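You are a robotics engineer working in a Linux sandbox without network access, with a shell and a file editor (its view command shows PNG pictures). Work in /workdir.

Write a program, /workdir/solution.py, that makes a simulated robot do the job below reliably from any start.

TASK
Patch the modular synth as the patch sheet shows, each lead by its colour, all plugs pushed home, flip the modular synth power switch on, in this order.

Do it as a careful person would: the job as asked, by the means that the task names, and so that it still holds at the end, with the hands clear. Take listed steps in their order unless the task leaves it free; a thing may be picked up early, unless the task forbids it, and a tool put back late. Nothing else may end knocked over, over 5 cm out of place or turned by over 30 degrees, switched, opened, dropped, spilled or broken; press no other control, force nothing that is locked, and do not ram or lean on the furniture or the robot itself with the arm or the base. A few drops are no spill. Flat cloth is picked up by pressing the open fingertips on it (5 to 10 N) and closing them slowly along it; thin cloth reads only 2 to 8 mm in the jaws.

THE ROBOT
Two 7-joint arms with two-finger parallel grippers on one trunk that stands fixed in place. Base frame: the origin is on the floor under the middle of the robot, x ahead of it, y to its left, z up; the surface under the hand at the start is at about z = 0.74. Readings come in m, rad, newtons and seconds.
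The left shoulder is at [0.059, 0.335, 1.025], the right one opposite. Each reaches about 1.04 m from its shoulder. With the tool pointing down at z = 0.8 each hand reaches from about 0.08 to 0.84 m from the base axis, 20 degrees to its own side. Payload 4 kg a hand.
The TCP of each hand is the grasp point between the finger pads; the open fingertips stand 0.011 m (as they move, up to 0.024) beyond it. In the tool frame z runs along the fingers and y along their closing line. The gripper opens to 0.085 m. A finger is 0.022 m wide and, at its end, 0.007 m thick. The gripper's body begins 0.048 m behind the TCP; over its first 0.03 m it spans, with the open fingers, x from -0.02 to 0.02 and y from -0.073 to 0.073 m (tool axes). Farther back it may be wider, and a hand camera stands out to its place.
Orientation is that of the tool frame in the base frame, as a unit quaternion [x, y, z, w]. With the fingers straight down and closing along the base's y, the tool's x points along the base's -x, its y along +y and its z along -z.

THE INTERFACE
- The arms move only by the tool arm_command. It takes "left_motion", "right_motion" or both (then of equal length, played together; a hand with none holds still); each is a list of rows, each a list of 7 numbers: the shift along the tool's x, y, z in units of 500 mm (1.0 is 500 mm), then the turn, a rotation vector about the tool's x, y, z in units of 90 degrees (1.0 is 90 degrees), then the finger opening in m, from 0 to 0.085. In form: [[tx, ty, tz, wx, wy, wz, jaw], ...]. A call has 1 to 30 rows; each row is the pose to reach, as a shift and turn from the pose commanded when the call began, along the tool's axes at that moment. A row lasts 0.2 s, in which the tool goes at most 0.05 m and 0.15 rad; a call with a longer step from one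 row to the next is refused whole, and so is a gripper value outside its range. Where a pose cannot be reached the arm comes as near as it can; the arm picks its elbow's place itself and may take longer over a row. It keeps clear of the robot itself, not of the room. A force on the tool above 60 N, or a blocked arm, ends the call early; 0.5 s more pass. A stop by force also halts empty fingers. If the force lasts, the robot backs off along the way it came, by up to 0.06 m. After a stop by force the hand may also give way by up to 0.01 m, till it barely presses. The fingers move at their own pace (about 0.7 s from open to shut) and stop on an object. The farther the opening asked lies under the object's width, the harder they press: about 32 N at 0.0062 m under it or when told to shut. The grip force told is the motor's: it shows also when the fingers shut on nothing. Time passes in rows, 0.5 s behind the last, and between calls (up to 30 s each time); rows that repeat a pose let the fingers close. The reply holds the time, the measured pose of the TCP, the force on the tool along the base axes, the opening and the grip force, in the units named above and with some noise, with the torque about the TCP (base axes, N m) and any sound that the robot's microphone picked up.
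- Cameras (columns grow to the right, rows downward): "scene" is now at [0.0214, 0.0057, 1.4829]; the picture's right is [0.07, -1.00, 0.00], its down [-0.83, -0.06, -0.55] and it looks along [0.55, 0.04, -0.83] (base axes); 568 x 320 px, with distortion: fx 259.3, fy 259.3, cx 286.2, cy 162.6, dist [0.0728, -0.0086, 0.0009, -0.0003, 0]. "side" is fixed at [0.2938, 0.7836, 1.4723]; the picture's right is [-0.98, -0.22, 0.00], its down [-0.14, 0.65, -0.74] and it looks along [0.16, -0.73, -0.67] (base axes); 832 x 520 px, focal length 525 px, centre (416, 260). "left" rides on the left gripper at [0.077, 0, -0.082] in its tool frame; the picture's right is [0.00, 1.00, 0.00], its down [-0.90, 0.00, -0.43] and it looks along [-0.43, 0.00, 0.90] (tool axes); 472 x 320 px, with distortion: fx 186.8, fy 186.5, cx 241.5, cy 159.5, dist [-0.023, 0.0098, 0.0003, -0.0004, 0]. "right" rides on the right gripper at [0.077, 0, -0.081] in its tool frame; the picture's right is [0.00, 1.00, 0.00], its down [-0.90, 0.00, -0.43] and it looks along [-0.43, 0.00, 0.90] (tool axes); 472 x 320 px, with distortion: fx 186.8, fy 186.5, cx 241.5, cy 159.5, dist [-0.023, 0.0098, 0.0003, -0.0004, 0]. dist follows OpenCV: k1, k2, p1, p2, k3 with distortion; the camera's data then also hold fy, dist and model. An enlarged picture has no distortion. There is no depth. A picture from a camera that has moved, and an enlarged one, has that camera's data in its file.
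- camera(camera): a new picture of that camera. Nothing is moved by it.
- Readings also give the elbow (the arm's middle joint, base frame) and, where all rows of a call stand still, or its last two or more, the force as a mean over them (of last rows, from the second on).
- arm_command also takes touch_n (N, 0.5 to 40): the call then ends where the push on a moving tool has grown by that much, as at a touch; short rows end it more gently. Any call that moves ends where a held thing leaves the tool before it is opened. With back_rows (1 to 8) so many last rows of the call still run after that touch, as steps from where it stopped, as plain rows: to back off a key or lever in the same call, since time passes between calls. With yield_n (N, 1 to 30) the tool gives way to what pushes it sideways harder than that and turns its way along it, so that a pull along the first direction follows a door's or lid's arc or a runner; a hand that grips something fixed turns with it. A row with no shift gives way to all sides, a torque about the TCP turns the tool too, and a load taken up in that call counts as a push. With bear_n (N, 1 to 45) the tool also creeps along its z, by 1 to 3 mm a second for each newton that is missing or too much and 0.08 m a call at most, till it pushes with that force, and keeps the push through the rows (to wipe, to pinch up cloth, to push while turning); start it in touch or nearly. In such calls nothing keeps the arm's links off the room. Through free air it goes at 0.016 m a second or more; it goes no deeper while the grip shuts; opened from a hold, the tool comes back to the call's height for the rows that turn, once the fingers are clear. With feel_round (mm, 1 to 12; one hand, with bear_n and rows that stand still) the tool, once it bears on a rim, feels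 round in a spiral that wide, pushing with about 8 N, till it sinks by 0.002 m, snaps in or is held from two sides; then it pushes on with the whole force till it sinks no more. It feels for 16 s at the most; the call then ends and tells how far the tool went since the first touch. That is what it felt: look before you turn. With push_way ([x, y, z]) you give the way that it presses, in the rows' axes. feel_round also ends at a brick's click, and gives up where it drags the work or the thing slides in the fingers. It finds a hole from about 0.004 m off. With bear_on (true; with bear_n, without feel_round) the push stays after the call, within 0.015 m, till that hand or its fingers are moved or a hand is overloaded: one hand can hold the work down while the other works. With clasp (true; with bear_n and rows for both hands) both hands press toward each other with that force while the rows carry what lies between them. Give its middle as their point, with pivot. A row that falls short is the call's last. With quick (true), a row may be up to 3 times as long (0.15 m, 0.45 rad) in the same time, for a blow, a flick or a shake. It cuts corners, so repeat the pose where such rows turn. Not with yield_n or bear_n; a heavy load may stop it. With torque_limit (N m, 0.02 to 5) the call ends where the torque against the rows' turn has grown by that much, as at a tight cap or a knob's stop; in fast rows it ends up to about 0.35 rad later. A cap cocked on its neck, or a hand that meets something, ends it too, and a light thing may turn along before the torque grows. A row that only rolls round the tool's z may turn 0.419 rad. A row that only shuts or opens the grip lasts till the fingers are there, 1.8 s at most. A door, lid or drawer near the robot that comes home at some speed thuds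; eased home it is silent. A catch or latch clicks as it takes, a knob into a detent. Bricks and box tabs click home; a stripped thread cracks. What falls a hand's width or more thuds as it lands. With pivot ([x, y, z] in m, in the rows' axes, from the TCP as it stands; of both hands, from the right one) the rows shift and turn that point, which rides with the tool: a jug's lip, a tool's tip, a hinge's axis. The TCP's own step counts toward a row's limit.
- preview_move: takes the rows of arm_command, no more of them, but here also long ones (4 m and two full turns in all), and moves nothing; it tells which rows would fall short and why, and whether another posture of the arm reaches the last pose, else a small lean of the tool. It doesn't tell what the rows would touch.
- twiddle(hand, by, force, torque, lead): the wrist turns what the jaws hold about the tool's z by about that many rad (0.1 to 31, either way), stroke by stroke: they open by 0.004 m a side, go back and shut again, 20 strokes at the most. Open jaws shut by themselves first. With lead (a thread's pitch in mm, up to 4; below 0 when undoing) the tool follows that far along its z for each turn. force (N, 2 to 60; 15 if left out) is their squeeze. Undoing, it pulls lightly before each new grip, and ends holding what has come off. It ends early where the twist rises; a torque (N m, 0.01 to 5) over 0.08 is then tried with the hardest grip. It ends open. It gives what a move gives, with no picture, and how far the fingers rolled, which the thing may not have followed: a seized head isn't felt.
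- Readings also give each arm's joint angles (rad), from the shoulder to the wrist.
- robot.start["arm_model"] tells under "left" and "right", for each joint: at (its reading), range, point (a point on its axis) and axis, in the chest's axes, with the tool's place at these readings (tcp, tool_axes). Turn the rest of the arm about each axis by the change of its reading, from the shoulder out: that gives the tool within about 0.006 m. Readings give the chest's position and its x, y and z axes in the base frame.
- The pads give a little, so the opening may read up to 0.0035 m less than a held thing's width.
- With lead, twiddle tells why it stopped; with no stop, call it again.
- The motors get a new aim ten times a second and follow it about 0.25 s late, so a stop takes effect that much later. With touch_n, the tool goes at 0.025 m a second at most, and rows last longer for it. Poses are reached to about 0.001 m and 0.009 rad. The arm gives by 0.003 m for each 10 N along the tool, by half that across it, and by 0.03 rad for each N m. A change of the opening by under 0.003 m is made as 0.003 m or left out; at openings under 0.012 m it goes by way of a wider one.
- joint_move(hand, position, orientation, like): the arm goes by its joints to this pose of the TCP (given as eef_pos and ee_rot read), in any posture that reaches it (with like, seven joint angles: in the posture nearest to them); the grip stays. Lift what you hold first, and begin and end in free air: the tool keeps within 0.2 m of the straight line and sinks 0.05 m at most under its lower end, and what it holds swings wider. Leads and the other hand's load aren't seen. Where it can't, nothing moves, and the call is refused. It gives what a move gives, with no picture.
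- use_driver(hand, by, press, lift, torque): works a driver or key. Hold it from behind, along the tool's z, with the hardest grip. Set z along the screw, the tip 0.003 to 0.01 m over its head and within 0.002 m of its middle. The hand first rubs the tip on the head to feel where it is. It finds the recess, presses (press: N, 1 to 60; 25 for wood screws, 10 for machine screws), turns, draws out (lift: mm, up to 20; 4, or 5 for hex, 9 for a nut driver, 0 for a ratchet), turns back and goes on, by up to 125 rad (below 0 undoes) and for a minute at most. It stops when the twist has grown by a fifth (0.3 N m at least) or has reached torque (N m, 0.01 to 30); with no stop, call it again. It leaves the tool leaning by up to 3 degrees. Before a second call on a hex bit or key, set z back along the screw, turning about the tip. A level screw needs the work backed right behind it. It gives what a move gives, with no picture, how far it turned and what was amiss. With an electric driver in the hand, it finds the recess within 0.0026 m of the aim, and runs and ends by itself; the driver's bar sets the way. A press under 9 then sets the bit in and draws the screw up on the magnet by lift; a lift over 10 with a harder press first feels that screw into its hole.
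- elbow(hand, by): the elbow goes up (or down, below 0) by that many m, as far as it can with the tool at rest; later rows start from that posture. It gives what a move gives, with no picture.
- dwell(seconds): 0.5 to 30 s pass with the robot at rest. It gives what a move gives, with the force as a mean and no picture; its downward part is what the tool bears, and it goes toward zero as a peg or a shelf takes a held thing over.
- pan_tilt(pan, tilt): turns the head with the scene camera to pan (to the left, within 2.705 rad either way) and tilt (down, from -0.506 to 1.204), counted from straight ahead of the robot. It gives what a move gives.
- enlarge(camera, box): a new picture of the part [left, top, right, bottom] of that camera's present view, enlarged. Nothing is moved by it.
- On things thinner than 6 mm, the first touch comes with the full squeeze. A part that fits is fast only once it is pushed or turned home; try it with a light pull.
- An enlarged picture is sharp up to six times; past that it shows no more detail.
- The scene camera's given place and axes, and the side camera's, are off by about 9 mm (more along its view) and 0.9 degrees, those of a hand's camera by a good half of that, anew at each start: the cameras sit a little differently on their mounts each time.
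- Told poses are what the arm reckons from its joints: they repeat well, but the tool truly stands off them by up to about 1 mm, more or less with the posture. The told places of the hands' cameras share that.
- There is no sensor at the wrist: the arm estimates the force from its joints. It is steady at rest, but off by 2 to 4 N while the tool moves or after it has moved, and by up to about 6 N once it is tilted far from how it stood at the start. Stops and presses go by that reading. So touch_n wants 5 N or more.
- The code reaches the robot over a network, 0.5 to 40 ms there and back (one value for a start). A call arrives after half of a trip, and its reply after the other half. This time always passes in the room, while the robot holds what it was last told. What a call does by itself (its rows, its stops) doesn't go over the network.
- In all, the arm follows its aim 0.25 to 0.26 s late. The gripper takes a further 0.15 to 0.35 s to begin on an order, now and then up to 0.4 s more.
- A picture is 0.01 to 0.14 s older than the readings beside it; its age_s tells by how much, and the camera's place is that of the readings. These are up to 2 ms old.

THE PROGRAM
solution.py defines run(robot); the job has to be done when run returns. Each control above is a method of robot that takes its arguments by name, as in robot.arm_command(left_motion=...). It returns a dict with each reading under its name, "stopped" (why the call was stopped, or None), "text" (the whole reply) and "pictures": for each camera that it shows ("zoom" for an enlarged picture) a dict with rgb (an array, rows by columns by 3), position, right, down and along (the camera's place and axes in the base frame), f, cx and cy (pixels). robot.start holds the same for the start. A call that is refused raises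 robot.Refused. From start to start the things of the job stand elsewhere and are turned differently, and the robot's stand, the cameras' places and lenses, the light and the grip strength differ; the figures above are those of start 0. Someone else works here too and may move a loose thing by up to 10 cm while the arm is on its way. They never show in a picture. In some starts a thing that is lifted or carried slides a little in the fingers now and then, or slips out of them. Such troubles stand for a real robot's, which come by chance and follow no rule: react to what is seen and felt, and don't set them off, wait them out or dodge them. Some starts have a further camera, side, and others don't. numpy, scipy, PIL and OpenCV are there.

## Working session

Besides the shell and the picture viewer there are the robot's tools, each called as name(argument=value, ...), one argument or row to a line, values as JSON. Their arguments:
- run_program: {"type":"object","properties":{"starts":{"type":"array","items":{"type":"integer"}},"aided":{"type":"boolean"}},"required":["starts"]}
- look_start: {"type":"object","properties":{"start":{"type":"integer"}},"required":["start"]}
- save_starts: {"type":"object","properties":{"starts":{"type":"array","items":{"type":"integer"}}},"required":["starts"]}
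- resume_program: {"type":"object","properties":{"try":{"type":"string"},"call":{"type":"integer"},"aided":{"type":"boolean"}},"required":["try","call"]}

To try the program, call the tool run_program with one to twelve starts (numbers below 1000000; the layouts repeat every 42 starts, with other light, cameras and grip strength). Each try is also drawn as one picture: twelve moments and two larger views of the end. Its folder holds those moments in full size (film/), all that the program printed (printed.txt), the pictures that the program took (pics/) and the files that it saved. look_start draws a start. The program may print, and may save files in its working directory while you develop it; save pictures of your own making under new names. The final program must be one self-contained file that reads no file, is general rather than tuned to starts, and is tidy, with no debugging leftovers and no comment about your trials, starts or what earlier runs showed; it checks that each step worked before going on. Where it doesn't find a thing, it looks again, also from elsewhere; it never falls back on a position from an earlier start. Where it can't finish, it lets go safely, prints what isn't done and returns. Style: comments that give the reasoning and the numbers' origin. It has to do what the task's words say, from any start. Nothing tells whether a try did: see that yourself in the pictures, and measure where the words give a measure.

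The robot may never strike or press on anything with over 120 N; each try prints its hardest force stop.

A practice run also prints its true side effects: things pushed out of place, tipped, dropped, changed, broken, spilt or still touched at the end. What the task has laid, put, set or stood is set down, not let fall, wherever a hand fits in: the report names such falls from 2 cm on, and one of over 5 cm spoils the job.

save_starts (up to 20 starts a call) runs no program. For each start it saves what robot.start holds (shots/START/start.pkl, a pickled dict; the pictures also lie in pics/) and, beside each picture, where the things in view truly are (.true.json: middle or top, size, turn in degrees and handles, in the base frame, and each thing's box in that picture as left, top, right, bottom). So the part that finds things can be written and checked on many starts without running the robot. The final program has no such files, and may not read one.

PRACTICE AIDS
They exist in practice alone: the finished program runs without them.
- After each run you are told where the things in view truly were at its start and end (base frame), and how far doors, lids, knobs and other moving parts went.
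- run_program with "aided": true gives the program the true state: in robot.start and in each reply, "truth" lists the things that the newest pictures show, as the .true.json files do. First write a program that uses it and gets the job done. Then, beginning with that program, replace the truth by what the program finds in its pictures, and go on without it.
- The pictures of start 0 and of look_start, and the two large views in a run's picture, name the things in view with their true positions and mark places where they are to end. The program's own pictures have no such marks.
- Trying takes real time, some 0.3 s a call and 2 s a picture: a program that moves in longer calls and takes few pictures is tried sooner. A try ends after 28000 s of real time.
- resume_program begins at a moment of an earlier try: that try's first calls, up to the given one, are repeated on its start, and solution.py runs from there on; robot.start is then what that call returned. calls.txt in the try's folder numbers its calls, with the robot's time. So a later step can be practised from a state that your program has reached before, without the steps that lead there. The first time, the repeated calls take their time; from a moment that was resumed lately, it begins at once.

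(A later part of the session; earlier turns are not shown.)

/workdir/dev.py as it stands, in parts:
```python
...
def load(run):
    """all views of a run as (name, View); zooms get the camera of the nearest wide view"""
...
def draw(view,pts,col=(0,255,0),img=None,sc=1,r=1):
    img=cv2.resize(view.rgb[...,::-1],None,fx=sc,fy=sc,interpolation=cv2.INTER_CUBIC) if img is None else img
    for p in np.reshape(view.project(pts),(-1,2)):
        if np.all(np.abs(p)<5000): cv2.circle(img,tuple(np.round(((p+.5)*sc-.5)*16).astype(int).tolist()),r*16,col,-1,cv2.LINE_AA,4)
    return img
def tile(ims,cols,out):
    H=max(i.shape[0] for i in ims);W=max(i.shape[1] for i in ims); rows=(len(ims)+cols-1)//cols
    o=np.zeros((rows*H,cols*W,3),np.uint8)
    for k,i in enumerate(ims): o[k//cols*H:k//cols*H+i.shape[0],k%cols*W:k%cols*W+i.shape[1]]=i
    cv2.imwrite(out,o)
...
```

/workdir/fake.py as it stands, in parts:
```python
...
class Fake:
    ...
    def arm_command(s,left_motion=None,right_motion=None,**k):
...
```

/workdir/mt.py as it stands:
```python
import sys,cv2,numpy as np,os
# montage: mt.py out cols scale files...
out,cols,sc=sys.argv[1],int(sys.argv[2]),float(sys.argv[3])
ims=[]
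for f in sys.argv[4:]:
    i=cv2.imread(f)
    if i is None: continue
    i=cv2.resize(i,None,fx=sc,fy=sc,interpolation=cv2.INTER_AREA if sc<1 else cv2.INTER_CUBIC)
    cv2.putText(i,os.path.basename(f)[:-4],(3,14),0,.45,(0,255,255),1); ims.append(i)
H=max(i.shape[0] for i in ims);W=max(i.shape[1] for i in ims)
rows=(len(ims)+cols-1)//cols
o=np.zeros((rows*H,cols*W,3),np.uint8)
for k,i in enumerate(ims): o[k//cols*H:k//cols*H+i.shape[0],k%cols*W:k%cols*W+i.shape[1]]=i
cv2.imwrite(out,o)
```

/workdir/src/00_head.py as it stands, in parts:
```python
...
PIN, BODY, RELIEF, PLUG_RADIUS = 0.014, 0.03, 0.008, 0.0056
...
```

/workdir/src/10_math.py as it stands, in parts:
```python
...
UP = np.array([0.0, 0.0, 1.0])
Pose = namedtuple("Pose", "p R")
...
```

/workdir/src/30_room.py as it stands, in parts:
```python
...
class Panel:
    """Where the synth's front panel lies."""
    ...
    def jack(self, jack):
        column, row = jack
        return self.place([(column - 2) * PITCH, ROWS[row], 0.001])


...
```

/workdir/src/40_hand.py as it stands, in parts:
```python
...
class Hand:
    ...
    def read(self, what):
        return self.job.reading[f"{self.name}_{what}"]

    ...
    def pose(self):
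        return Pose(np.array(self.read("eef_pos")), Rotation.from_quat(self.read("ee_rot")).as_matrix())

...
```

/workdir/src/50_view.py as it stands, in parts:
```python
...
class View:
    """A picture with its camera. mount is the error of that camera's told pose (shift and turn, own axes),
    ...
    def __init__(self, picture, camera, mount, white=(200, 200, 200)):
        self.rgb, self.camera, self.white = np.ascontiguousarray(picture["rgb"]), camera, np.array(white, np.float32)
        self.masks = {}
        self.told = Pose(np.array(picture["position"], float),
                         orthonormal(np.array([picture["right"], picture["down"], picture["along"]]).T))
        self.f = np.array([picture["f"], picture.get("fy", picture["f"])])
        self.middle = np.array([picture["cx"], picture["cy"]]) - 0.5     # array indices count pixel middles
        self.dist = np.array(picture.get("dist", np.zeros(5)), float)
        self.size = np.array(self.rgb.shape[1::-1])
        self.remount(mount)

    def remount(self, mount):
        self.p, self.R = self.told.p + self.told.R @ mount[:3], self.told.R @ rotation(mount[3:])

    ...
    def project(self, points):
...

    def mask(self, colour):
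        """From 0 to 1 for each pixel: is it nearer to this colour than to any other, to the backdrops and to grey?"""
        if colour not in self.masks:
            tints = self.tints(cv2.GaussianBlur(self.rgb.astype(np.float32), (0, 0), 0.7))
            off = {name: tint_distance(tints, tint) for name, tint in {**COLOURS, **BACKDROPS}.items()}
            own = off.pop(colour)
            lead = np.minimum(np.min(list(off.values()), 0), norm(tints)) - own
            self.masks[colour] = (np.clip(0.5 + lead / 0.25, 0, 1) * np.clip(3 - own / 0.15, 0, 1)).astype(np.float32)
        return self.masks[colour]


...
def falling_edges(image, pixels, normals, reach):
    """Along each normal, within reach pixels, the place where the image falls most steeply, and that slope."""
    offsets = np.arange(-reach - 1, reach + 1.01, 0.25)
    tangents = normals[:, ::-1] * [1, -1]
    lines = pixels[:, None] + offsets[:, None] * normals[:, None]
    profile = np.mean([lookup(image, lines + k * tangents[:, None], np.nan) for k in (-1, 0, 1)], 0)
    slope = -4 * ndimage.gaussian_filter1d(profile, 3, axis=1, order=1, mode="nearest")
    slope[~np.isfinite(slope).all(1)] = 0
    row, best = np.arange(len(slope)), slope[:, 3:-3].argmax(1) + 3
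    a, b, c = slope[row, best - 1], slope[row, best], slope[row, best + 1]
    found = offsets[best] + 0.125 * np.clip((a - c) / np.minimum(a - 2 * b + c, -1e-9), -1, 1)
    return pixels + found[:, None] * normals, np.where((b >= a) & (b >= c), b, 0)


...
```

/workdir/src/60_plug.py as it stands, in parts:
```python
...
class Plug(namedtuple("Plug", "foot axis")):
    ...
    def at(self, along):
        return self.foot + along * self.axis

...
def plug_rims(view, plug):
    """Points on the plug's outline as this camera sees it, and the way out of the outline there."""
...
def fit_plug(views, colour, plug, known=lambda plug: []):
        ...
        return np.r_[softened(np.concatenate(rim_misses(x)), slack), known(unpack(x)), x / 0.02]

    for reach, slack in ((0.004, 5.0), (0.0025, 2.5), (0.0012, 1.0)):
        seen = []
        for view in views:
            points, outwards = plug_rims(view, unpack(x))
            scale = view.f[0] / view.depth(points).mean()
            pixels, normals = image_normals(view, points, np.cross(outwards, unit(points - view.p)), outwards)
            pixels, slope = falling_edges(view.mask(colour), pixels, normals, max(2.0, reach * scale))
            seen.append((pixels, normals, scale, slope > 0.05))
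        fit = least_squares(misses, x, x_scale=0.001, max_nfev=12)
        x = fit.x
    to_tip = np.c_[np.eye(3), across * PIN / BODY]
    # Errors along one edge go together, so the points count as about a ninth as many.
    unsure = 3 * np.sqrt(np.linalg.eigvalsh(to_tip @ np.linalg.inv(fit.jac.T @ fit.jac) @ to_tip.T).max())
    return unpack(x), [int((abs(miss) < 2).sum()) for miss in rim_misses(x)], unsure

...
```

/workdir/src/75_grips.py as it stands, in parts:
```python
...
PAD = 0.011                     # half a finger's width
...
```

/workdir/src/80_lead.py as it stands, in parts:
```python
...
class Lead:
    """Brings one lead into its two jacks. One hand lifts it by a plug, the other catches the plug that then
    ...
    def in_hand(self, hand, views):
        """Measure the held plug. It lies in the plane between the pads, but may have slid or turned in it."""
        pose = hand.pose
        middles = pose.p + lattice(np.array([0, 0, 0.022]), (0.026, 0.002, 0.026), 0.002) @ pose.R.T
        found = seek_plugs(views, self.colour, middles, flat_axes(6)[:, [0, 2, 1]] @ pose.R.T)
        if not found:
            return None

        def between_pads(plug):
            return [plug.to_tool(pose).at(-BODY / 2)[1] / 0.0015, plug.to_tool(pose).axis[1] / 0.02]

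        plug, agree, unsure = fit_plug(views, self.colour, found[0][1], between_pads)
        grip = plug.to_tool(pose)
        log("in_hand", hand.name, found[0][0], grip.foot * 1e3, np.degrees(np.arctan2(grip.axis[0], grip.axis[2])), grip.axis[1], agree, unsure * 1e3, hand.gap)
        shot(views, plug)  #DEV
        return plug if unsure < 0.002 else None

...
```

```bash
cd /workdir && cat src/90_job.py build.sh resume.sh dev.py fake.py t13.py t14.py
```

```text
# ---------------------------------------------------------------- the job

class Job:
    def __init__(self, robot):
        self.robot, self.reading, self.room = robot, robot.start, Room()
        self.hands = {name: Hand(self, name) for name in ("left", "right")}
        left, right = self.hands.values()
        left.other, right.other = right, left
        self.survey = Survey(self)
        self.plugs = {}     # colour -> its plugs as last seen on the table

    def call(self, control, **arguments):
        self.reading = getattr(self.robot, control)(**arguments)
        LOG[0] = self.reading["time_s"]  #DEV
        return self.reading

    def park(self, hand):
        """Beside the synth and out of the head camera's way, turned as it will be to catch a plug."""
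        x, y = (0.42, 0.0) if self.room.panel is None else self.room.panel.place([0.04, -0.08, 0])[:2]
        place = np.array([np.clip(x, 0.36, 0.45), 0.6 * y + 0.33 * hand.side, 1.12])
        if norm(hand.pose.p - place) > 0.03:
            hand.fly_to([Pose(place, attitude(-hand.side * np.radians(degrees), np.radians(20))) for degrees in (80, 55, 20)])

    def withdraw(self, hand):
        """Up and back, out from between the leads."""
        rise = self.room.table + 0.27 - hand.pose.p[2]
        if rise > 0.01:
            hand.nudge(rise * (UP - 0.4 * hand.aim.R[:, 2] * [1, 1, 0]))

    def find_leads(self, colours):
        """Go over the table in enlarged pictures of the head's camera."""
        panel = self.room.panel
        self.plugs.update({colour: [] for colour in colours})
        found = {colour: [] for colour in colours}
        for u, v in itertools.product((-0.28, 0.05, 0.38), (-0.13, 0.15)):
            near = panel.place([u, v, -PANEL_HEIGHT])
            view = self.eyes.zoom("scene", lattice(near, (0.12, 0.2, 0), 0.04))
            for colour in colours:
                found[colour] += Lead(self, colour, ()).lying(view, near, (0.17, 0.24), 3)
        for colour in colours:
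            for score, plug in sorted(found[colour], key=lambda item: -item[0]):
                if len(self.plugs[colour]) < 2 and all(norm(plug.foot - other.foot) > 0.03 for other in self.plugs[colour]):
                    self.plugs[colour].append(plug)

    def prepare(self):
        for hand in self.hands.values():
            hand.grip(JAW_NARROW)
            self.park(hand)
        self.survey.find_synth()
        if not self.survey.calibrate():
            raise Trouble("the cameras could not be calibrated")
        self.patch = self.survey.read_patch()
        self.find_leads(self.patch)

    def work(self):
        if not restore(self):  #DEV
          self.prepare()
        patch = self.patch
        for colour in ["green", "blue", "purple", "red", "pink", "orange", "yellow"][:N_LEADS]:
            if all(jack in self.room.plugged for jack in patch[colour]):
                continue
            log("=====", colour)
            self.survey.follow_synth()
            Lead(self, colour, patch[colour]).patch()


def run(robot):
    robot = Counted(robot)  #DEV
    job = Job(robot)
    try:
        job.work()
    except Trouble as trouble:
        print("not done:", trouble)
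    job.eyes.look("scene")  #DEV
    job.eyes.zoom("scene", job.room.panel.place(lattice(np.zeros(3), (0.25, 0.15, 0.1), 0.05)))  #DEV
#!/bin/sh
# build.sh [extra files]: concatenates src/ (and extras) into solution.py
cd /workdir && cat src/[0-9]*.py "$@" > solution.py && python -m py_compile solution.py
#!/bin/sh
# resume.sh RUN CALL [extra.py]: builds solution.py with the state saved at that call
cd /workdir; f=$(ls runs/$1/state$(printf %04d $2)_*.pkl | tail -1); shift; shift
./build.sh "$@"; python -c "import zlib,base64;print('STATE = '+repr(base64.b64encode(zlib.compress(open('$f','rb').read()))))" >> solution.py; echo $f
import glob,json,pickle,sys,os,time
for _f in sorted(glob.glob('/workdir/src/[0-9]*.py')): exec(compile(open(_f).read(),_f,'exec'))
from cam import lp
np.set_printoptions(precision=4,suppress=True,linewidth=150)
def pics(run): return sorted(glob.glob(f'/workdir/runs/{run}/pics/*.png'))
def load(run):
    """all views of a run as (name, View); zooms get the camera of the nearest wide view"""
    out=[];last={}
    for f in pics(run):
        n=os.path.basename(f)[:-4]; cam=n.split('_')[1]; p=lp(f)
        if cam=='zoom':
            cam=p.get('camera') or min(last,key=lambda c:np.linalg.norm(np.array(last[c])-p['position']))
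        else: last[cam]=p['position']
        out.append((n,View(p,cam,np.zeros(6))))
    return out
def draw(view,pts,col=(0,255,0),img=None,sc=1,r=1):
    img=cv2.resize(view.rgb[...,::-1],None,fx=sc,fy=sc,interpolation=cv2.INTER_CUBIC) if img is None else img
    for p in np.reshape(view.project(pts),(-1,2)):
        if np.all(np.abs(p)<5000): cv2.circle(img,tuple(np.round(((p+.5)*sc-.5)*16).astype(int).tolist()),r*16,col,-1,cv2.LINE_AA,4)
    return img
def tile(ims,cols,out):
    H=max(i.shape[0] for i in ims);W=max(i.shape[1] for i in ims); rows=(len(ims)+cols-1)//cols
    o=np.zeros((rows*H,cols*W,3),np.uint8)
    for k,i in enumerate(ims): o[k//cols*H:k//cols*H+i.shape[0],k%cols*W:k%cols*W+i.shape[1]]=i
    cv2.imwrite(out,o)
def chains(s=0):
    st=pickle.load(open(f'/workdir/shots/{s}/start.pkl','rb'))
    return {n:Chain(st['arm_model'][n],np.array(st['chest position']),np.array(st['chest axes'])) for n in('left','right')}
from dev import *
class Fake:
    """kinematic stand-in"""
    class Refused(Exception): pass
    def __init__(s,n):
        s.start=pickle.load(open(f'/workdir/shots/{n}/start.pkl','rb')); s.r=dict(s.start); s.C=chains(n); s.t=0; s.n=0
    def set(s,h,q):
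        p,R=(a[0] for a in s.C[h].forward(q[None])[:2]); s.t+=.5+3*abs(q-s.r[h+'_joint angles']).max(); s.n+=1
        s.r=dict(s.r); s.r.update({h+'_joint angles':q,h+'_eef_pos':p,h+'_ee_rot':Rotation.from_matrix(R).as_quat(),'time_s':s.t,'stopped':None,'text':'snap'}); return s.r
    def joint_move(s,hand,position,orientation,like): return s.set(hand,np.array(like))
    def arm_command(s,left_motion=None,right_motion=None,**k):
        h='left' if left_motion else 'right'; rows=left_motion or right_motion; c=s.C[h]; q=np.array(s.r[h+'_joint angles'],float)
        p,R=(a[0] for a in c.forward(q[None])[:2]); short=False
        for row in rows:
            g=Pose(p+R@np.array(row[:3])*.5,R@rotation(np.array(row[3:6])*np.pi/2))
            for _ in range(6):
                pp,rot,pts,ax=(a[0] for a in c.forward(q[None])); miss=np.r_[g.p-pp,turn_of(g.R@rot.T)]
                J=np.c_[np.cross(ax,pp-pts),ax]; q=np.clip(q+J@np.linalg.solve(J.T@J+1e-4*np.eye(6),miss),c.low,c.high)
        if norm(miss)>.003: print('   short',h,miss,q)
        s.set(h,q); s.r[h+'_finger_gap']=max(rows[-1][6],.0112); return s.r
    def dwell(s,seconds): return s.r
from fake import *
import io,contextlib
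PATCH=dict(green=[(1,0),(3,0)],blue=[(1,1),(2,0)],purple=[(3,1),(4,0)],red=[(2,2),(4,1)],pink=[(4,2),(5,0)],orange=[(3,2),(5,1)],yellow=[(0,2),(1,2)])
def layout(n):
    F=Fake(n); j=Job(F); v=j.eyes.lenses['scene']; P=j.room.panel=find_panel(v); j.room.sheet=find_sheet(v,j.room)
    T={}
    for f in glob.glob(f'shots/{n}/pics/*.true.json'):
        for t in json.load(open(f))['things']:
            if t['name'].endswith(' plug'): T.setdefault(t['name'].split()[0],set()).add(tuple(t['centre']))
    for c in PATCH:
        pts=np.array(sorted(T.get(c,[])))
        if len(pts)!=2: pts=P.place({'pink':[[-.38,.19,0],[-.03,.16,0]],'orange':[[.02,.17,0],[.37,.15,0]],'purple':[[-.38,.15,0],[-.03,.19,0]],'yellow':[[-.44,-.15,0],[-.1,-.15,0]],'green':[[-.42,-.11,0],[-.08,-.12,0]]}.get(c,[[0,-.13,0],[.35,-.13,0]]))
        pts[:,2]=j.room.table+PLUG_RADIUS; a=unit(pts[0]-pts[1]); j.plugs[c]=[Plug(pts[0]+.008*a,a),Plug(pts[1]-.008*a,-a)]
    return F,j
class L(Lead):
    def lying(s,view,near,half,count=1): return [(1,min(s.job.plugs[s.colour],key=lambda p:norm(p.foot-near)))]
    def in_air(s,cameras,near,half,axes,step=0): return Plug(near-.015*UP,-UP)
    def check_grip(s,h): pass
    def insert(s,hand):
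        hand.nudge(-.026*UP); hand.grip(JAW_NARROW); hand.held=None; s.room.plugged[s.jacks[hand]]=s.colour; hand.nudge(-.07*hand.aim.R[:,2])
Eyes.zoom=lambda *a:None
import dev; dev.checkpoint=lambda *a:None
for n in map(int,sys.argv[2:]):
    F,j=layout(n); t0=time.time(); out=io.StringIO(); res=[]
    with contextlib.redirect_stdout(out):
        for h in j.hands.values(): j.park(h)
        for c in PATCH:
            try: L(j,c,PATCH[c]).patch()
            except Trouble as e:
                res.append(f'{c}: {e}')
                for h in j.hands.values():
                    h.held=None; j.room.plugged.update({k:c for k in PATCH[c]})
                    F.set(h.name,np.array(F.start[h.name+'_joint angles'])); j.reading=F.r; h.aim=h.pose
    txt=out.getvalue()
    if sys.argv[1]=='v': print('\n'.join(l for l in txt.split('\n') if l.split()[3:4] and l.split()[3] in('pick','catch','bring','second') or 'short' in l))
    print(n,j.room.panel.origin[:2].round(2),'sim',round(F.t),'calls',F.n,'cpu',round(time.time()-t0),'short',txt.count('short'),res)
import sys; sys.argv=['','q']
exec(open('t13.py').read())
def why(hand,poses,from_here,**k):
    steps,marks=steps_through([hand.pose]*from_here+poses)
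    free=lambda q,i: hand.room_round(q,k.get('gap'),alone=i>=(marks[k['alone_from']] if k.get('alone_from',99)<len(marks) else 99))>.002
    first=hand.q[None] if from_here else hand.chain.postures(steps[0])
    if not from_here: first=first[free(first,0)] if len(first) else first
    for n in range(2,len(steps)+1):
        if not thread(hand.chain,steps[:n],free,first):
            q=hand.chain.postures(steps[n-1]); prev=thread(hand.chain,steps[:n-1],free,first) if n>2 else None
            return f'dies at {n-1} of {marks}: p {steps[n-1].p.round(2)} ik {len(q)} free {free(q,n-1).sum() if len(q) else 0} first {len(first)} prev {prev and prev[1][-1].round(1)}'
    return 'ok'
old=Hand.best_plan
def bp(s,options,enough=3,**how):
    r=old(s,options,enough,**how)
    if not r and options:
        for o in sorted(options,key=lambda o:o[0])[:5]: print(s.name,round(o[0],1),why(s,o[1],how.get('from_here',False),**{k:v for k,v in how.items() if k!='from_here'}))
    return r
Hand.best_plan=bp
F,j=layout(0)
for h in j.hands.values(): j.park(h)
for c in ['green','blue']:
    try: L(j,c,PATCH[c]).patch()
    except Trouble as e: print(c,e)
```

```bash
cd /workdir && python mt.py v/a.png 2 0.8 runs/018_start0/fit011.jpg runs/018_start0/fit012.jpg runs/018_start0/fit014.jpg runs/018_start0/fit007.jpg; sed -n 100,125p runs/018_start0/calls.txt | cut -c1-200
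```

```text
100 139.1 s arm_command
101 141.0 s arm_command
102 142.4 s arm_command
103 143.9 s joint_move
104 146.0 s joint_move
105 147.1 s joint_move
106 149.2 s joint_move
107 149.3 s camera
108 149.3 s enlarge
109 149.4 s camera
110 149.4 s enlarge
111 151.0 s arm_command
112 151.0 s enlarge
113 151.0 s enlarge
114 152.3 s arm_command
115 152.4 s enlarge
116 152.4 s enlarge
117 153.8 s arm_command
118 155.1 s arm_command
119 155.1 s enlarge
120 155.1 s enlarge
121 156.4 s arm_command
122 156.4 s enlarge
123 156.4 s enlarge
124 157.8 s arm_command
125 159.0 s arm_command
```

View /workdir/v/a.png

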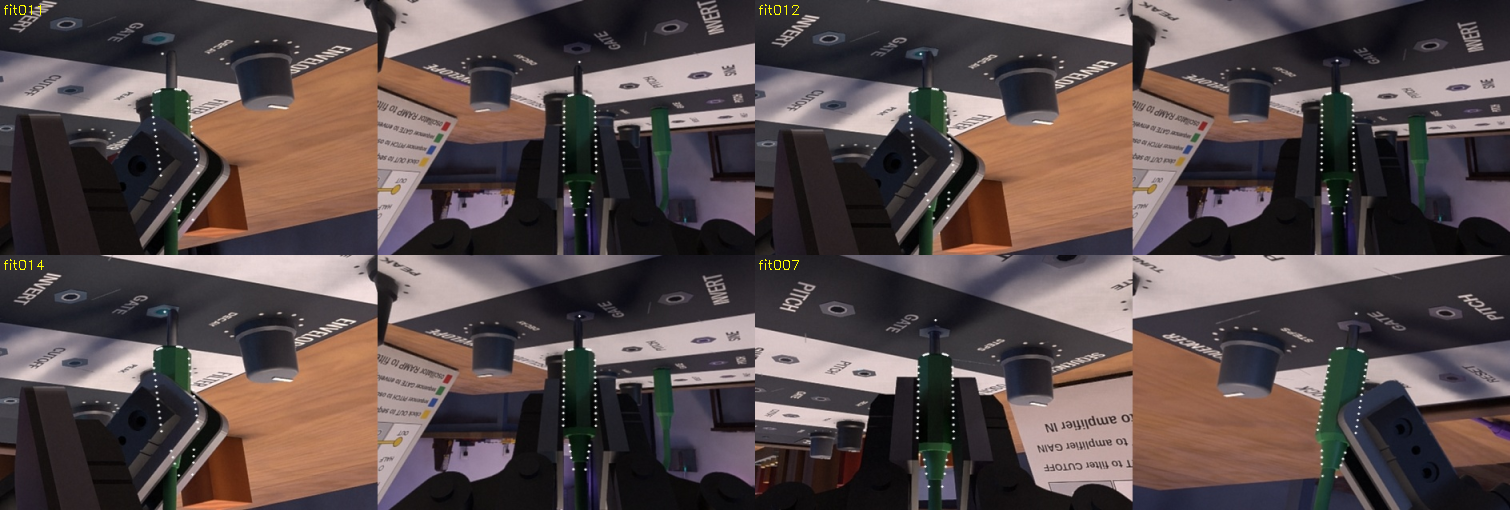

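```bash
cd /workdir && python -c "
import cv2,numpy as np
a=cv2.imread('runs/018_start0/fit011.jpg');b=cv2.imread('runs/018_start0/fit012.jpg');c=cv2.imread('runs/018_start0/fit006.jpg')
print(a.shape)
A=a[20:320,130:330];B=b[20:320,130:330];C=c[20:320,472+130:472+330]
cv2.imwrite('v/a.png',cv2.resize(np.hstack([A,B,C]),None,fx=2.5,fy=2.5,interpolation=cv2.INTER_CUBIC))"
```

```text
(319, 944, 3)
```

View /workdir/v/a.png

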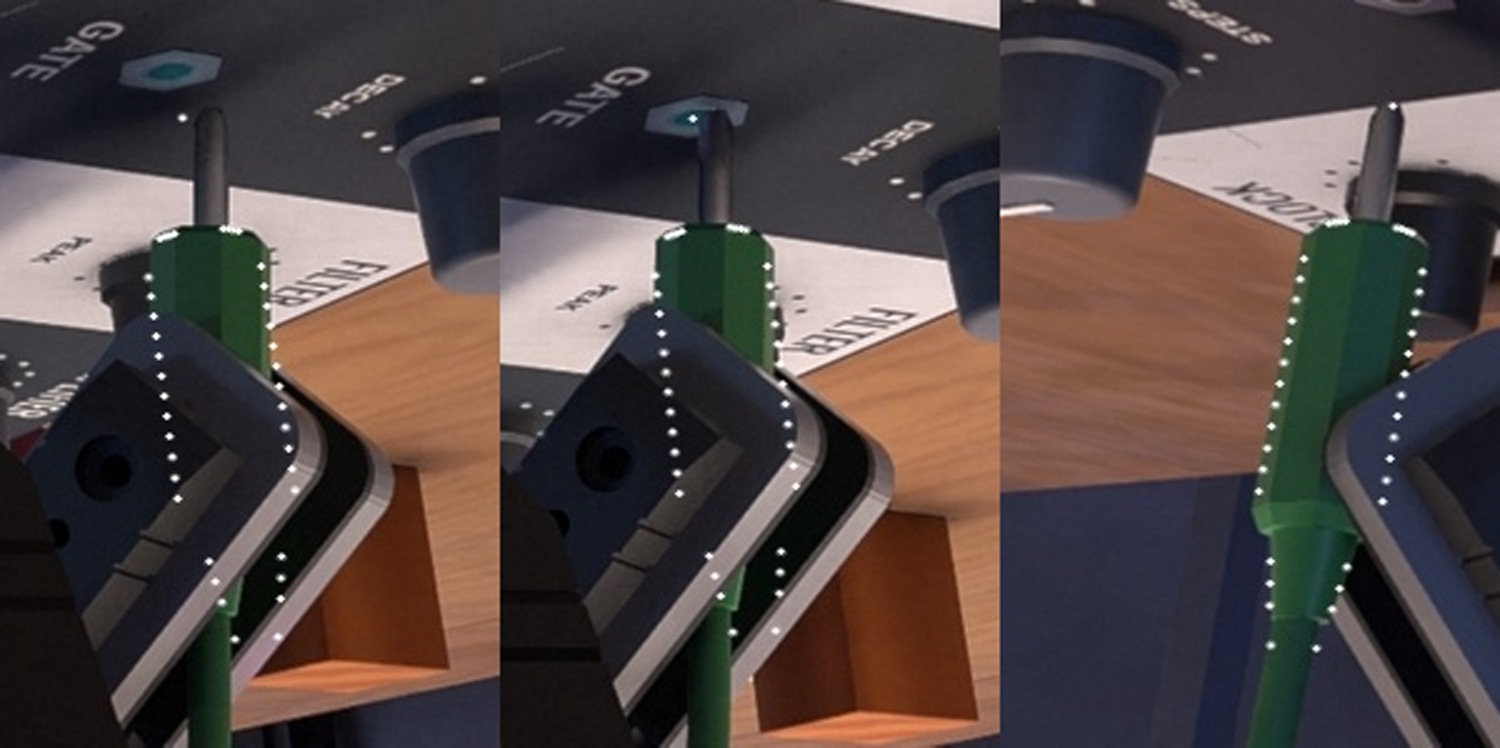

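```bash
cd /workdir
cat > solution.py <<'E'
import numpy as np
from scipy.spatial.transform import Rotation
def run(robot):
    s=robot.start
    R=Rotation.from_quat(s['right_ee_rot']).as_matrix()
    way=(R.T@[0,0,-1.]).tolist()
    print(s['right_eef_pos'],way)
    r=robot.arm_command(right_motion=[[0,0,0,0,0,0,0]]*5,bear_n=22,feel_round=5,push_way=way)
    print(r['text'])
    robot.enlarge(camera='left',box=[150,60,330,182])
    robot.camera(camera='left');robot.camera(camera='right')
E
```

```text
(no output)
```

resume_program(
  try="018_start0",
  call=117,
)

```text
start 0: the program ran to its end; ended at 159 s after 4 calls; force stops 0; side effects: ms green b is still touched; picture: runs/019_start0/film.png
truly, at the start (base frame, m): yellow patch lead middle [0.348, 0.236, 0.743]; yellow plug middle [0.354, 0.41, 0.746], turned -7.0 degrees; yellow plug middle [0.341, 0.063, 0.746], turned -7.0 degrees; blue patch lead middle [0.343, -0.208, 0.743]; blue plug middle [0.333, -0.035, 0.746], turned -1.0 degrees; blue plug middle [0.352, -0.382, 0.746], turned -1.0 degrees; green patch lead middle [0.404, 0.2, 0.743]; green plug middle [0.428, 0.372, 0.746], turned -13.0 degrees; green plug middle [0.378, 0.028, 0.746], turned -12.0 degrees; red patch lead middle [0.383, -0.216, 0.743]; red plug middle [0.377, -0.042, 0.746], turned -2.0 degrees; red plug middle [0.388, -0.389, 0.746], turned -2.0 degrees; purple patch lead middle [0.678, 0.185, 0.743]; purple plug middle [0.641, 0.355, 0.746], turned 4.0 degrees; purple plug middle [0.715, 0.014, 0.746], turned 8.0 degrees; orange patch lead middle [0.674, -0.24, 0.743]
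truly, at the end (base frame, m): yellow patch lead middle [0.348, 0.236, 0.743]; yellow plug middle [0.354, 0.41, 0.746], turned -7.0 degrees; yellow plug middle [0.341, 0.063, 0.746], turned -7.0 degrees; blue patch lead middle [0.343, -0.208, 0.743]; blue plug middle [0.333, -0.035, 0.746], turned -1.0 degrees; blue plug middle [0.352, -0.382, 0.746], turned -1.0 degrees; green patch lead middle [0.529, -0.06, 0.903]; green plug middle [0.511, 0.011, 0.812], turned -58.0 degrees; green plug middle [0.511, -0.108, 0.819], turned -78.0 degrees; red patch lead middle [0.383, -0.216, 0.743]; red plug middle [0.377, -0.042, 0.746], turned -2.0 degrees; red plug middle [0.388, -0.389, 0.746], turned -2.0 degrees; purple patch lead middle [0.678, 0.185, 0.743]; purple plug middle [0.641, 0.355, 0.746], turned 4.0 degrees; purple plug middle [0.715, 0.014, 0.746], turned 8.0 degrees; orange patch lead middle [0.674, -0.24, 0.743]
[0.5074, -0.1173, 0.8555] [0.7363164402469744, 0.008465519686627898, 0.6765843885270036]
time_s: 158.8
left_eef_pos: [0.3937, -0.0071, 0.8912]
left_ee_rot: [0.533, 0.774, -0.193, 0.283]
left_ft_force: [-1.5, 1.0, 1.8]
left_mean force: [-2.4, -0.35, 1.95]
left_ft_torque: [0.14, -0.05, 0.06]
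left_finger_gap: 0.022
left_finger_force: 0.1
left_joint angles: [-0.332, 0.918, -1.356, 2.262, -1.279, -0.513, -1.079]
left_elbow: [0.369, 0.4469, 1.286]
right_eef_pos: [0.5051, -0.1197, 0.8444]
right_ee_rot: [-0.469, 0.782, 0.206, 0.357]
right_ft_force: [-0.7, 0.5, -0.5]
right_mean force: [-1.45, -1.75, 5.53]
right_ft_torque: [0.16, -0.33, 0.0]
right_finger_gap: 0.0112
right_finger_force: 31.9
right_joint angles: [-0.763, 1.265, -1.33, 2.218, -1.079, -0.452, -0.763]
right_elbow: [0.3421, -0.6128, 1.157]
right joints allow a turn about the tool's z of: [2.618, -6.283]
the right tool went since the first touch: [-0.0021, -0.0025, -0.0054]
chest position: [-0.0, 0.0002, 1.0245]
chest axes: [[1.0, 0.0, 0.0], [0.0, 1.0, 0.0], [0.0, 0.0, 1.0]]
head pan, tilt: [-0.183, 0.885]
stopped in row 5 (right hand): it sank and bears again, or is held from two sides; the commanded pose is now the measured one
```

```bash
cd /workdir
python - <<'E'
import re
p='src/50_view.py'; s=open(p).read()
s=s.replace('''        self.masks = {}
''','''        self.masks, self.hidden = {}, np.zeros(self.rgb.shape[:2], np.uint8)
''')
s=s.replace('''    def mask(self, colour):
        """From 0 to 1 for each pixel: is it nearer to this colour than to any other, to the backdrops and to grey?"""
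''','''    def hide(self, corners):
        """Mark what lies behind the solid with these corners as unknown."""
        cv2.fillConvexPoly(self.hidden, cv2.convexHull(np.round(self.project(corners)).astype(np.int32)), 1)

    def mask(self, colour, unknown=0.5):
        """From 0 to 1 for each pixel: is it nearer to this colour than to any other, to the backdrops and to grey?"""
''')
s=s.replace('''        return self.masks[colour]
''','''        return np.where(self.hidden, np.float32(unknown), self.masks[colour])
''')
s=s.replace('''    slope[~np.isfinite(slope).all(1)] = 0
    row, best = np.arange(len(slope)), slope[:, 3:-3].argmax(1) + 3
''','''    row, best = np.arange(len(slope)), np.nan_to_num(slope[:, 3:-3]).argmax(1) + 3
''')
s=s.replace('''    return pixels + found[:, None] * normals, np.where''','''    return pixels + np.nan_to_num(found)[:, None] * normals, np.where''')
open(p,'w').write(s)
p='src/60_plug.py'; s=open(p).read()
s=s.replace("falling_edges(view.mask(colour), pixels","falling_edges(view.mask(colour, np.nan), pixels")
open(p,'w').write(s)
p='src/80_lead.py'; s=open(p).read()
s=s.replace('''        pose = hand.pose
        middles =''','''        pose = hand.pose
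        for view in views:
            aside = (view.p - pose.p) @ pose.R[:, 1]
            if abs(aside) > 0.015:
                finger = itertools.product((-PAD - 0.0005, PAD + 0.0005), np.sign(aside) * np.array([0.0056, 0.013]), (-0.04, 0.0245))
                view.hide(pose.p + np.array(list(finger)) @ pose.R.T)
        middles =''')
open(p,'w').write(s)
E
ls runs/018_start0/pics | grep png | tail -32 | tr '\n' ' '
cat > t15.py <<'E'
from dev import *
import dev
run='018_start0'
st=pickle.load(open(f'runs/{run}/state0106_insert2.pkl','rb'))
V=load(run)
class O: pass
start=pickle.load(open('shots/0/start.pkl','rb'))
seat={}
for h in('left','right'):
    v=View(start['pictures'][h],h,np.zeros(6)); R=Rotation.from_quat(start[h+'_ee_rot']).as_matrix(); seat[h]=Pose((v.p-start[h+'_eef_pos'])@R,R.T@v.R)
P=Panel(*st['panel']); ims=[]
def sh(views,plug):
    for v in views:
        im=draw(v,np.vstack([plug_rims(v,plug)[0],plug.at(PIN)]),(255,255,255)); 
        c,_=cv2.findContours(v.hidden,0,1); cv2.drawContours(im,c,-1,(0,0,255)); x=int(v.project(plug.foot)[0]); ims.append(im[:,max(0,x-90):x+90])
dev.shot=sh
Z=[(n,v) for n,v in V if 'zoom' in n][-22:]
L=O(); L.colour='green'
for (n,a),(m,b) in zip(Z[::2],Z[1::2]):
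    if {a.camera,b.camera}!={'left','right'}: continue
    for v in(a,b):
        v.white=np.float32(st['whites'][v.camera]); v.remount(st['mounts'][v.camera]+({'left':[0.0698,-0.0741,-0.2674,-0.0349,2.5513,-0.4494],'right':[-0.2439,-0.4409,-0.3728,0.9462,1.7671,2.8058]}[v.camera]*np.array(1e-3)))
    h=O(); h.name='right'; h.gap=.0112; R=b.told.R@seat['right'].R.T; h.pose=Pose(b.told.p-R@seat['right'].p,R)
    p=Lead.in_hand(L,h,[a,b]); print(n,p and (p.at(PIN)-P.jack((3,0)))*1e3)
tile(ims[:16],8,'v/a.png')
E
python t15.py
```

```text
106_left.png 107_zoom.png 108_right.png 109_zoom.png 112_zoom.png 113_zoom.png 119_zoom.png 120_zoom.png 129_left.png 130_zoom.png 131_right.png 132_zoom.png 134_zoom.png 135_zoom.png 138_zoom.png 139_zoom.png 142_zoom.png 143_zoom.png 145_zoom.png 146_zoom.png 149_zoom.png 150_zoom.png 153_zoom.png 154_zoom.png 157_zoom.png 158_zoom.png 160_zoom.png 161_zoom.png 164_zoom.png 165_zoom.png 167_scene.png 168_zoom.png 120_zoom None
132_zoom None
135_zoom None
139_zoom None
143_zoom None
146_zoom None
150_zoom None
154_zoom None
158_zoom None
161_zoom NoneTraceback (most recent call last):
  File "/workdir/t15.py", line 25, in <module>
    tile(ims[:16],8,'v/a.png')
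    ~~~~^^^^^^^^^^^^^^^^^^^^^^
  File "/workdir/dev.py", line 22, in tile
    H=max(i.shape[0] for i in ims);W=max(i.shape[1] for i in ims); rows=(len(ims)+cols-1)//cols
ValueError: max() iterable argument is empty
```

View /workdir/v/a.png

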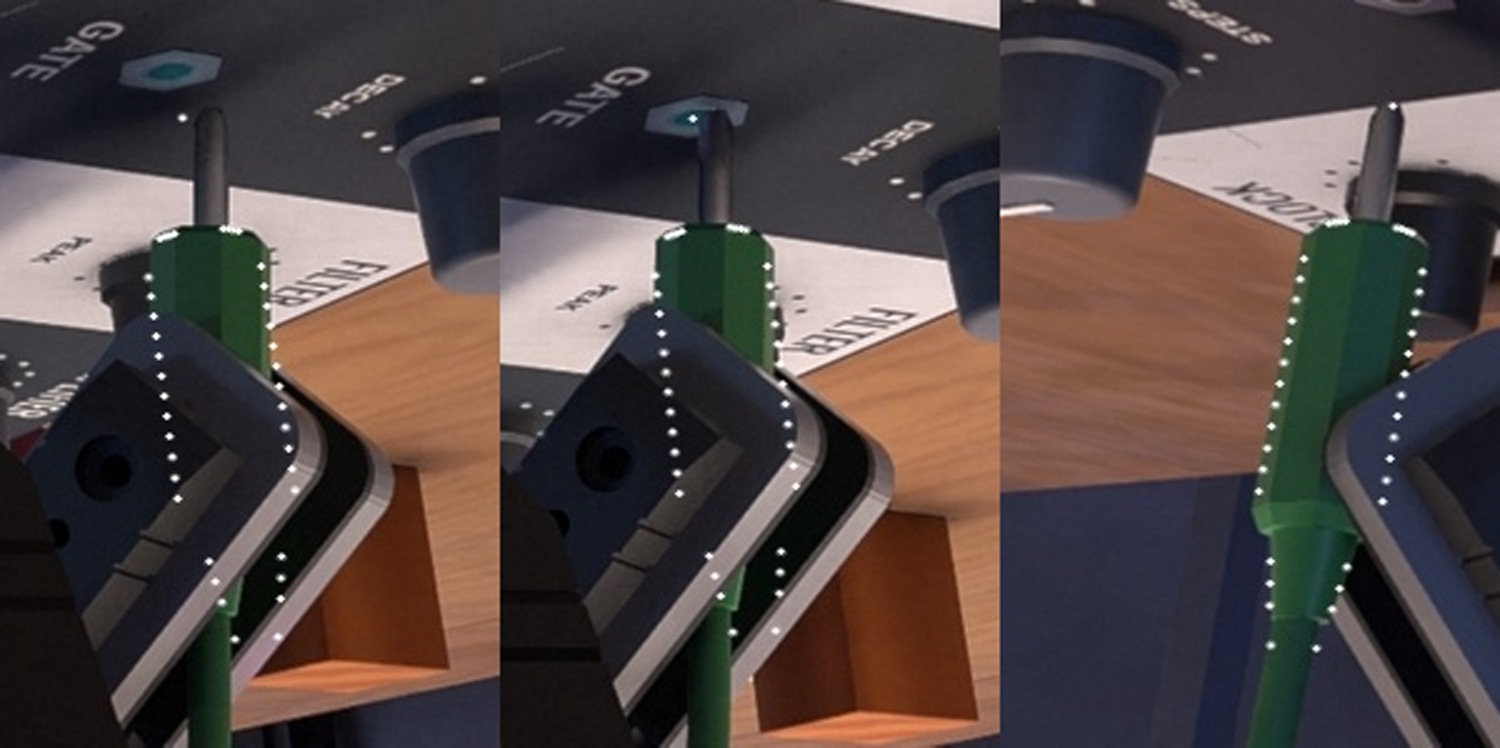

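```bash
cd /workdir && cat > t15b.py <<'E'
exec(open('t15.py').read().split('for (n,a)')[0])
for n,v in Z[:8]: print(n,v.camera,v.told.p)
print(st['whites'],st['mounts'],seat['right'])
E
python t15b.py
```

```text
120_zoom right [ 0.329  -0.1972  0.9038]
130_zoom left [0.3533 0.0965 0.9038]
132_zoom right [ 0.4539 -0.2106  0.8751]
134_zoom left [0.3533 0.0965 0.9037]
135_zoom right [ 0.4543 -0.2164  0.8521]
138_zoom left [0.3533 0.0964 0.9038]
139_zoom right [ 0.4539 -0.2137  0.8546]
142_zoom left [0.3533 0.0965 0.9038]
{'scene': array([198., 181., 185.]), 'left': array([206., 190., 191.]), 'right': array([185. , 169.5, 172. ])} {'scene': array([0.0003, 0.0076, 0.0108, 0.0033, 0.0004, 0.0141]), 'left': array([-0.005 , -0.0021, -0.0069,  0.0039, -0.0018, -0.0098]), 'right': array([-0.0029, -0.0002,  0.0056, -0.0004,  0.0036, -0.0064])} Pose(p=array([ 0.0768, -0.0002, -0.0814]), R=array([[-0.0016, -0.9027, -0.4302],
       [ 1.    , -0.0021,  0.0006],
       [-0.0014, -0.4302,  0.9027]]))
```

```bash
cd /workdir && sed -i 's/\[-22:\]/[-21:]/' t15.py && python t15.py
```

```text
[0s c0 f0] in_hand right 0.8948 [13.8189  1.8034 34.8631] 23.2408 0.0181 [8, 30] 2.9227 0.0112
130_zoom None
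[0s c0 f0] in_hand right 0.9118 [14.5261  1.8178 34.7248] 20.8089 0.0215 [9, 26] 3.2166 0.0112
134_zoom None
[0s c0 f0] in_hand right 0.9146 [13.0091  1.8792 35.367 ] 9.9079 0.022 [7, 23] 3.3988 0.0112
138_zoom None
[0s c0 f0] in_hand right 0.8872 [17.2774  1.5207 32.1623] 53.2904 -0.0025 [12, 37] 1.5033 0.0112
142_zoom [-1.143  -2.448  -0.7524]
[0s c0 f0] in_hand right 0.9045 [17.0756  1.6756 32.553 ] 47.2005 0.0059 [15, 30] 1.1591 0.0112
145_zoom [-0.6605 -0.3442  8.1583]
[0s c0 f0] in_hand right 0.8852 [13.1047  1.7827 34.8325] 14.6838 0.0244 [7, 34] 3.1943 0.0112
149_zoom None
[0s c0 f0] in_hand right 0.9049 [14.1841  1.9218 34.6415] 19.3893 0.0233 [9, 26] 3.2059 0.0112
153_zoom None
[0s c0 f0] in_hand right 0.9 [12.6379  1.8205 35.2721] 9.7774 0.0226 [7, 29] 3.0069 0.0112
157_zoom None
[0s c0 f0] in_hand right 0.9136 [13.4141  1.9575 35.0131] 13.0036 0.0414 [8, 26] 2.9045 0.0112
160_zoom None
[0s c0 f0] in_hand right 0.8823 [16.8511  1.6526 32.4006] 49.7804 0.0028 [14, 33] 1.1808 0.0112
164_zoom [-0.6054  0.4887 -0.6532]
```

View /workdir/v/a.png

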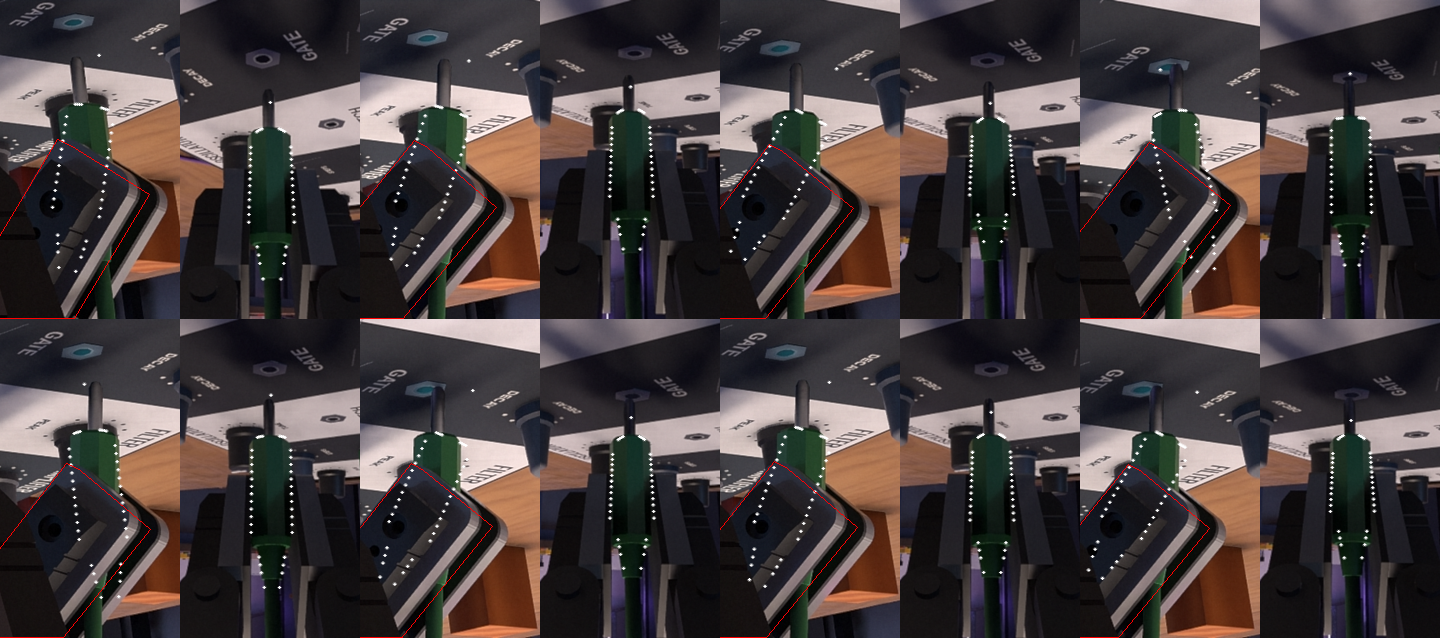

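```bash
cd /workdir && python - <<'E'
p='src/80_lead.py'; s=open(p).read()
s=s.replace("(-PAD - 0.0005, PAD + 0.0005), np.sign(aside) * np.array([0.0056, 0.013]), (-0.04, 0.0245))","(-PAD - 0.0015, PAD + 0.0015), np.sign(aside) * np.array([0.0056, 0.013]), (-0.04, 0.027))")
open(p,'w').write(s)
E
python t15.py
```

```text
[0s c0 f0] in_hand right 0.8646 [16.9406  1.4873 32.3833] 51.2141 -0.0003 [12, 34] 1.4607 0.0112
130_zoom [-3.8337 -2.7938 10.2523]
[0s c0 f0] in_hand right 0.8753 [16.9632  1.6258 32.5637] 46.4142 0.0024 [14, 30] 1.168 0.0112
134_zoom [ 1.3668 -0.4671  5.4343]
[0s c0 f0] in_hand right 0.8686 [16.9713  1.6266 32.6405] 45.6119 0.0065 [13, 34] 2.0104 0.0112
138_zoom None
[0s c0 f0] in_hand right 0.8579 [17.2765  1.5793 32.1057] 50.9366 0.0003 [12, 36] 1.6225 0.0112
142_zoom [-0.9733 -1.9343 -0.761 ]
[0s c0 f0] in_hand right 0.8823 [16.9901  1.6799 32.6398] 47.1462 0.0061 [14, 30] 1.1609 0.0112
145_zoom [-0.6017 -0.2225  8.1626]
[0s c0 f0] in_hand right 0.8559 [16.7309  1.5812 32.3081] 47.9821 0.0086 [11, 34] 2.3041 0.0112
149_zoom None
[0s c0 f0] in_hand right 0.877 [16.9894  1.7354 32.6843] 45.9058 0.004 [14, 29] 2.0097 0.0112
153_zoom None
[0s c0 f0] in_hand right 0.8559 [16.9632  1.5482 32.2491] 51.1179 0.0003 [11, 33] 2.3427 0.0112
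157_zoom None
[0s c0 f0] in_hand right 0.8854 [17.2479  1.6997 32.5011] 45.9951 0.0065 [13, 29] 2.0496 0.0112
160_zoom None
[0s c0 f0] in_hand right 0.8597 [16.6097  1.681  32.6518] 46.1991 0.0039 [14, 30] 1.1554 0.0112
164_zoom [-0.0547  1.5817 -0.6335]
```

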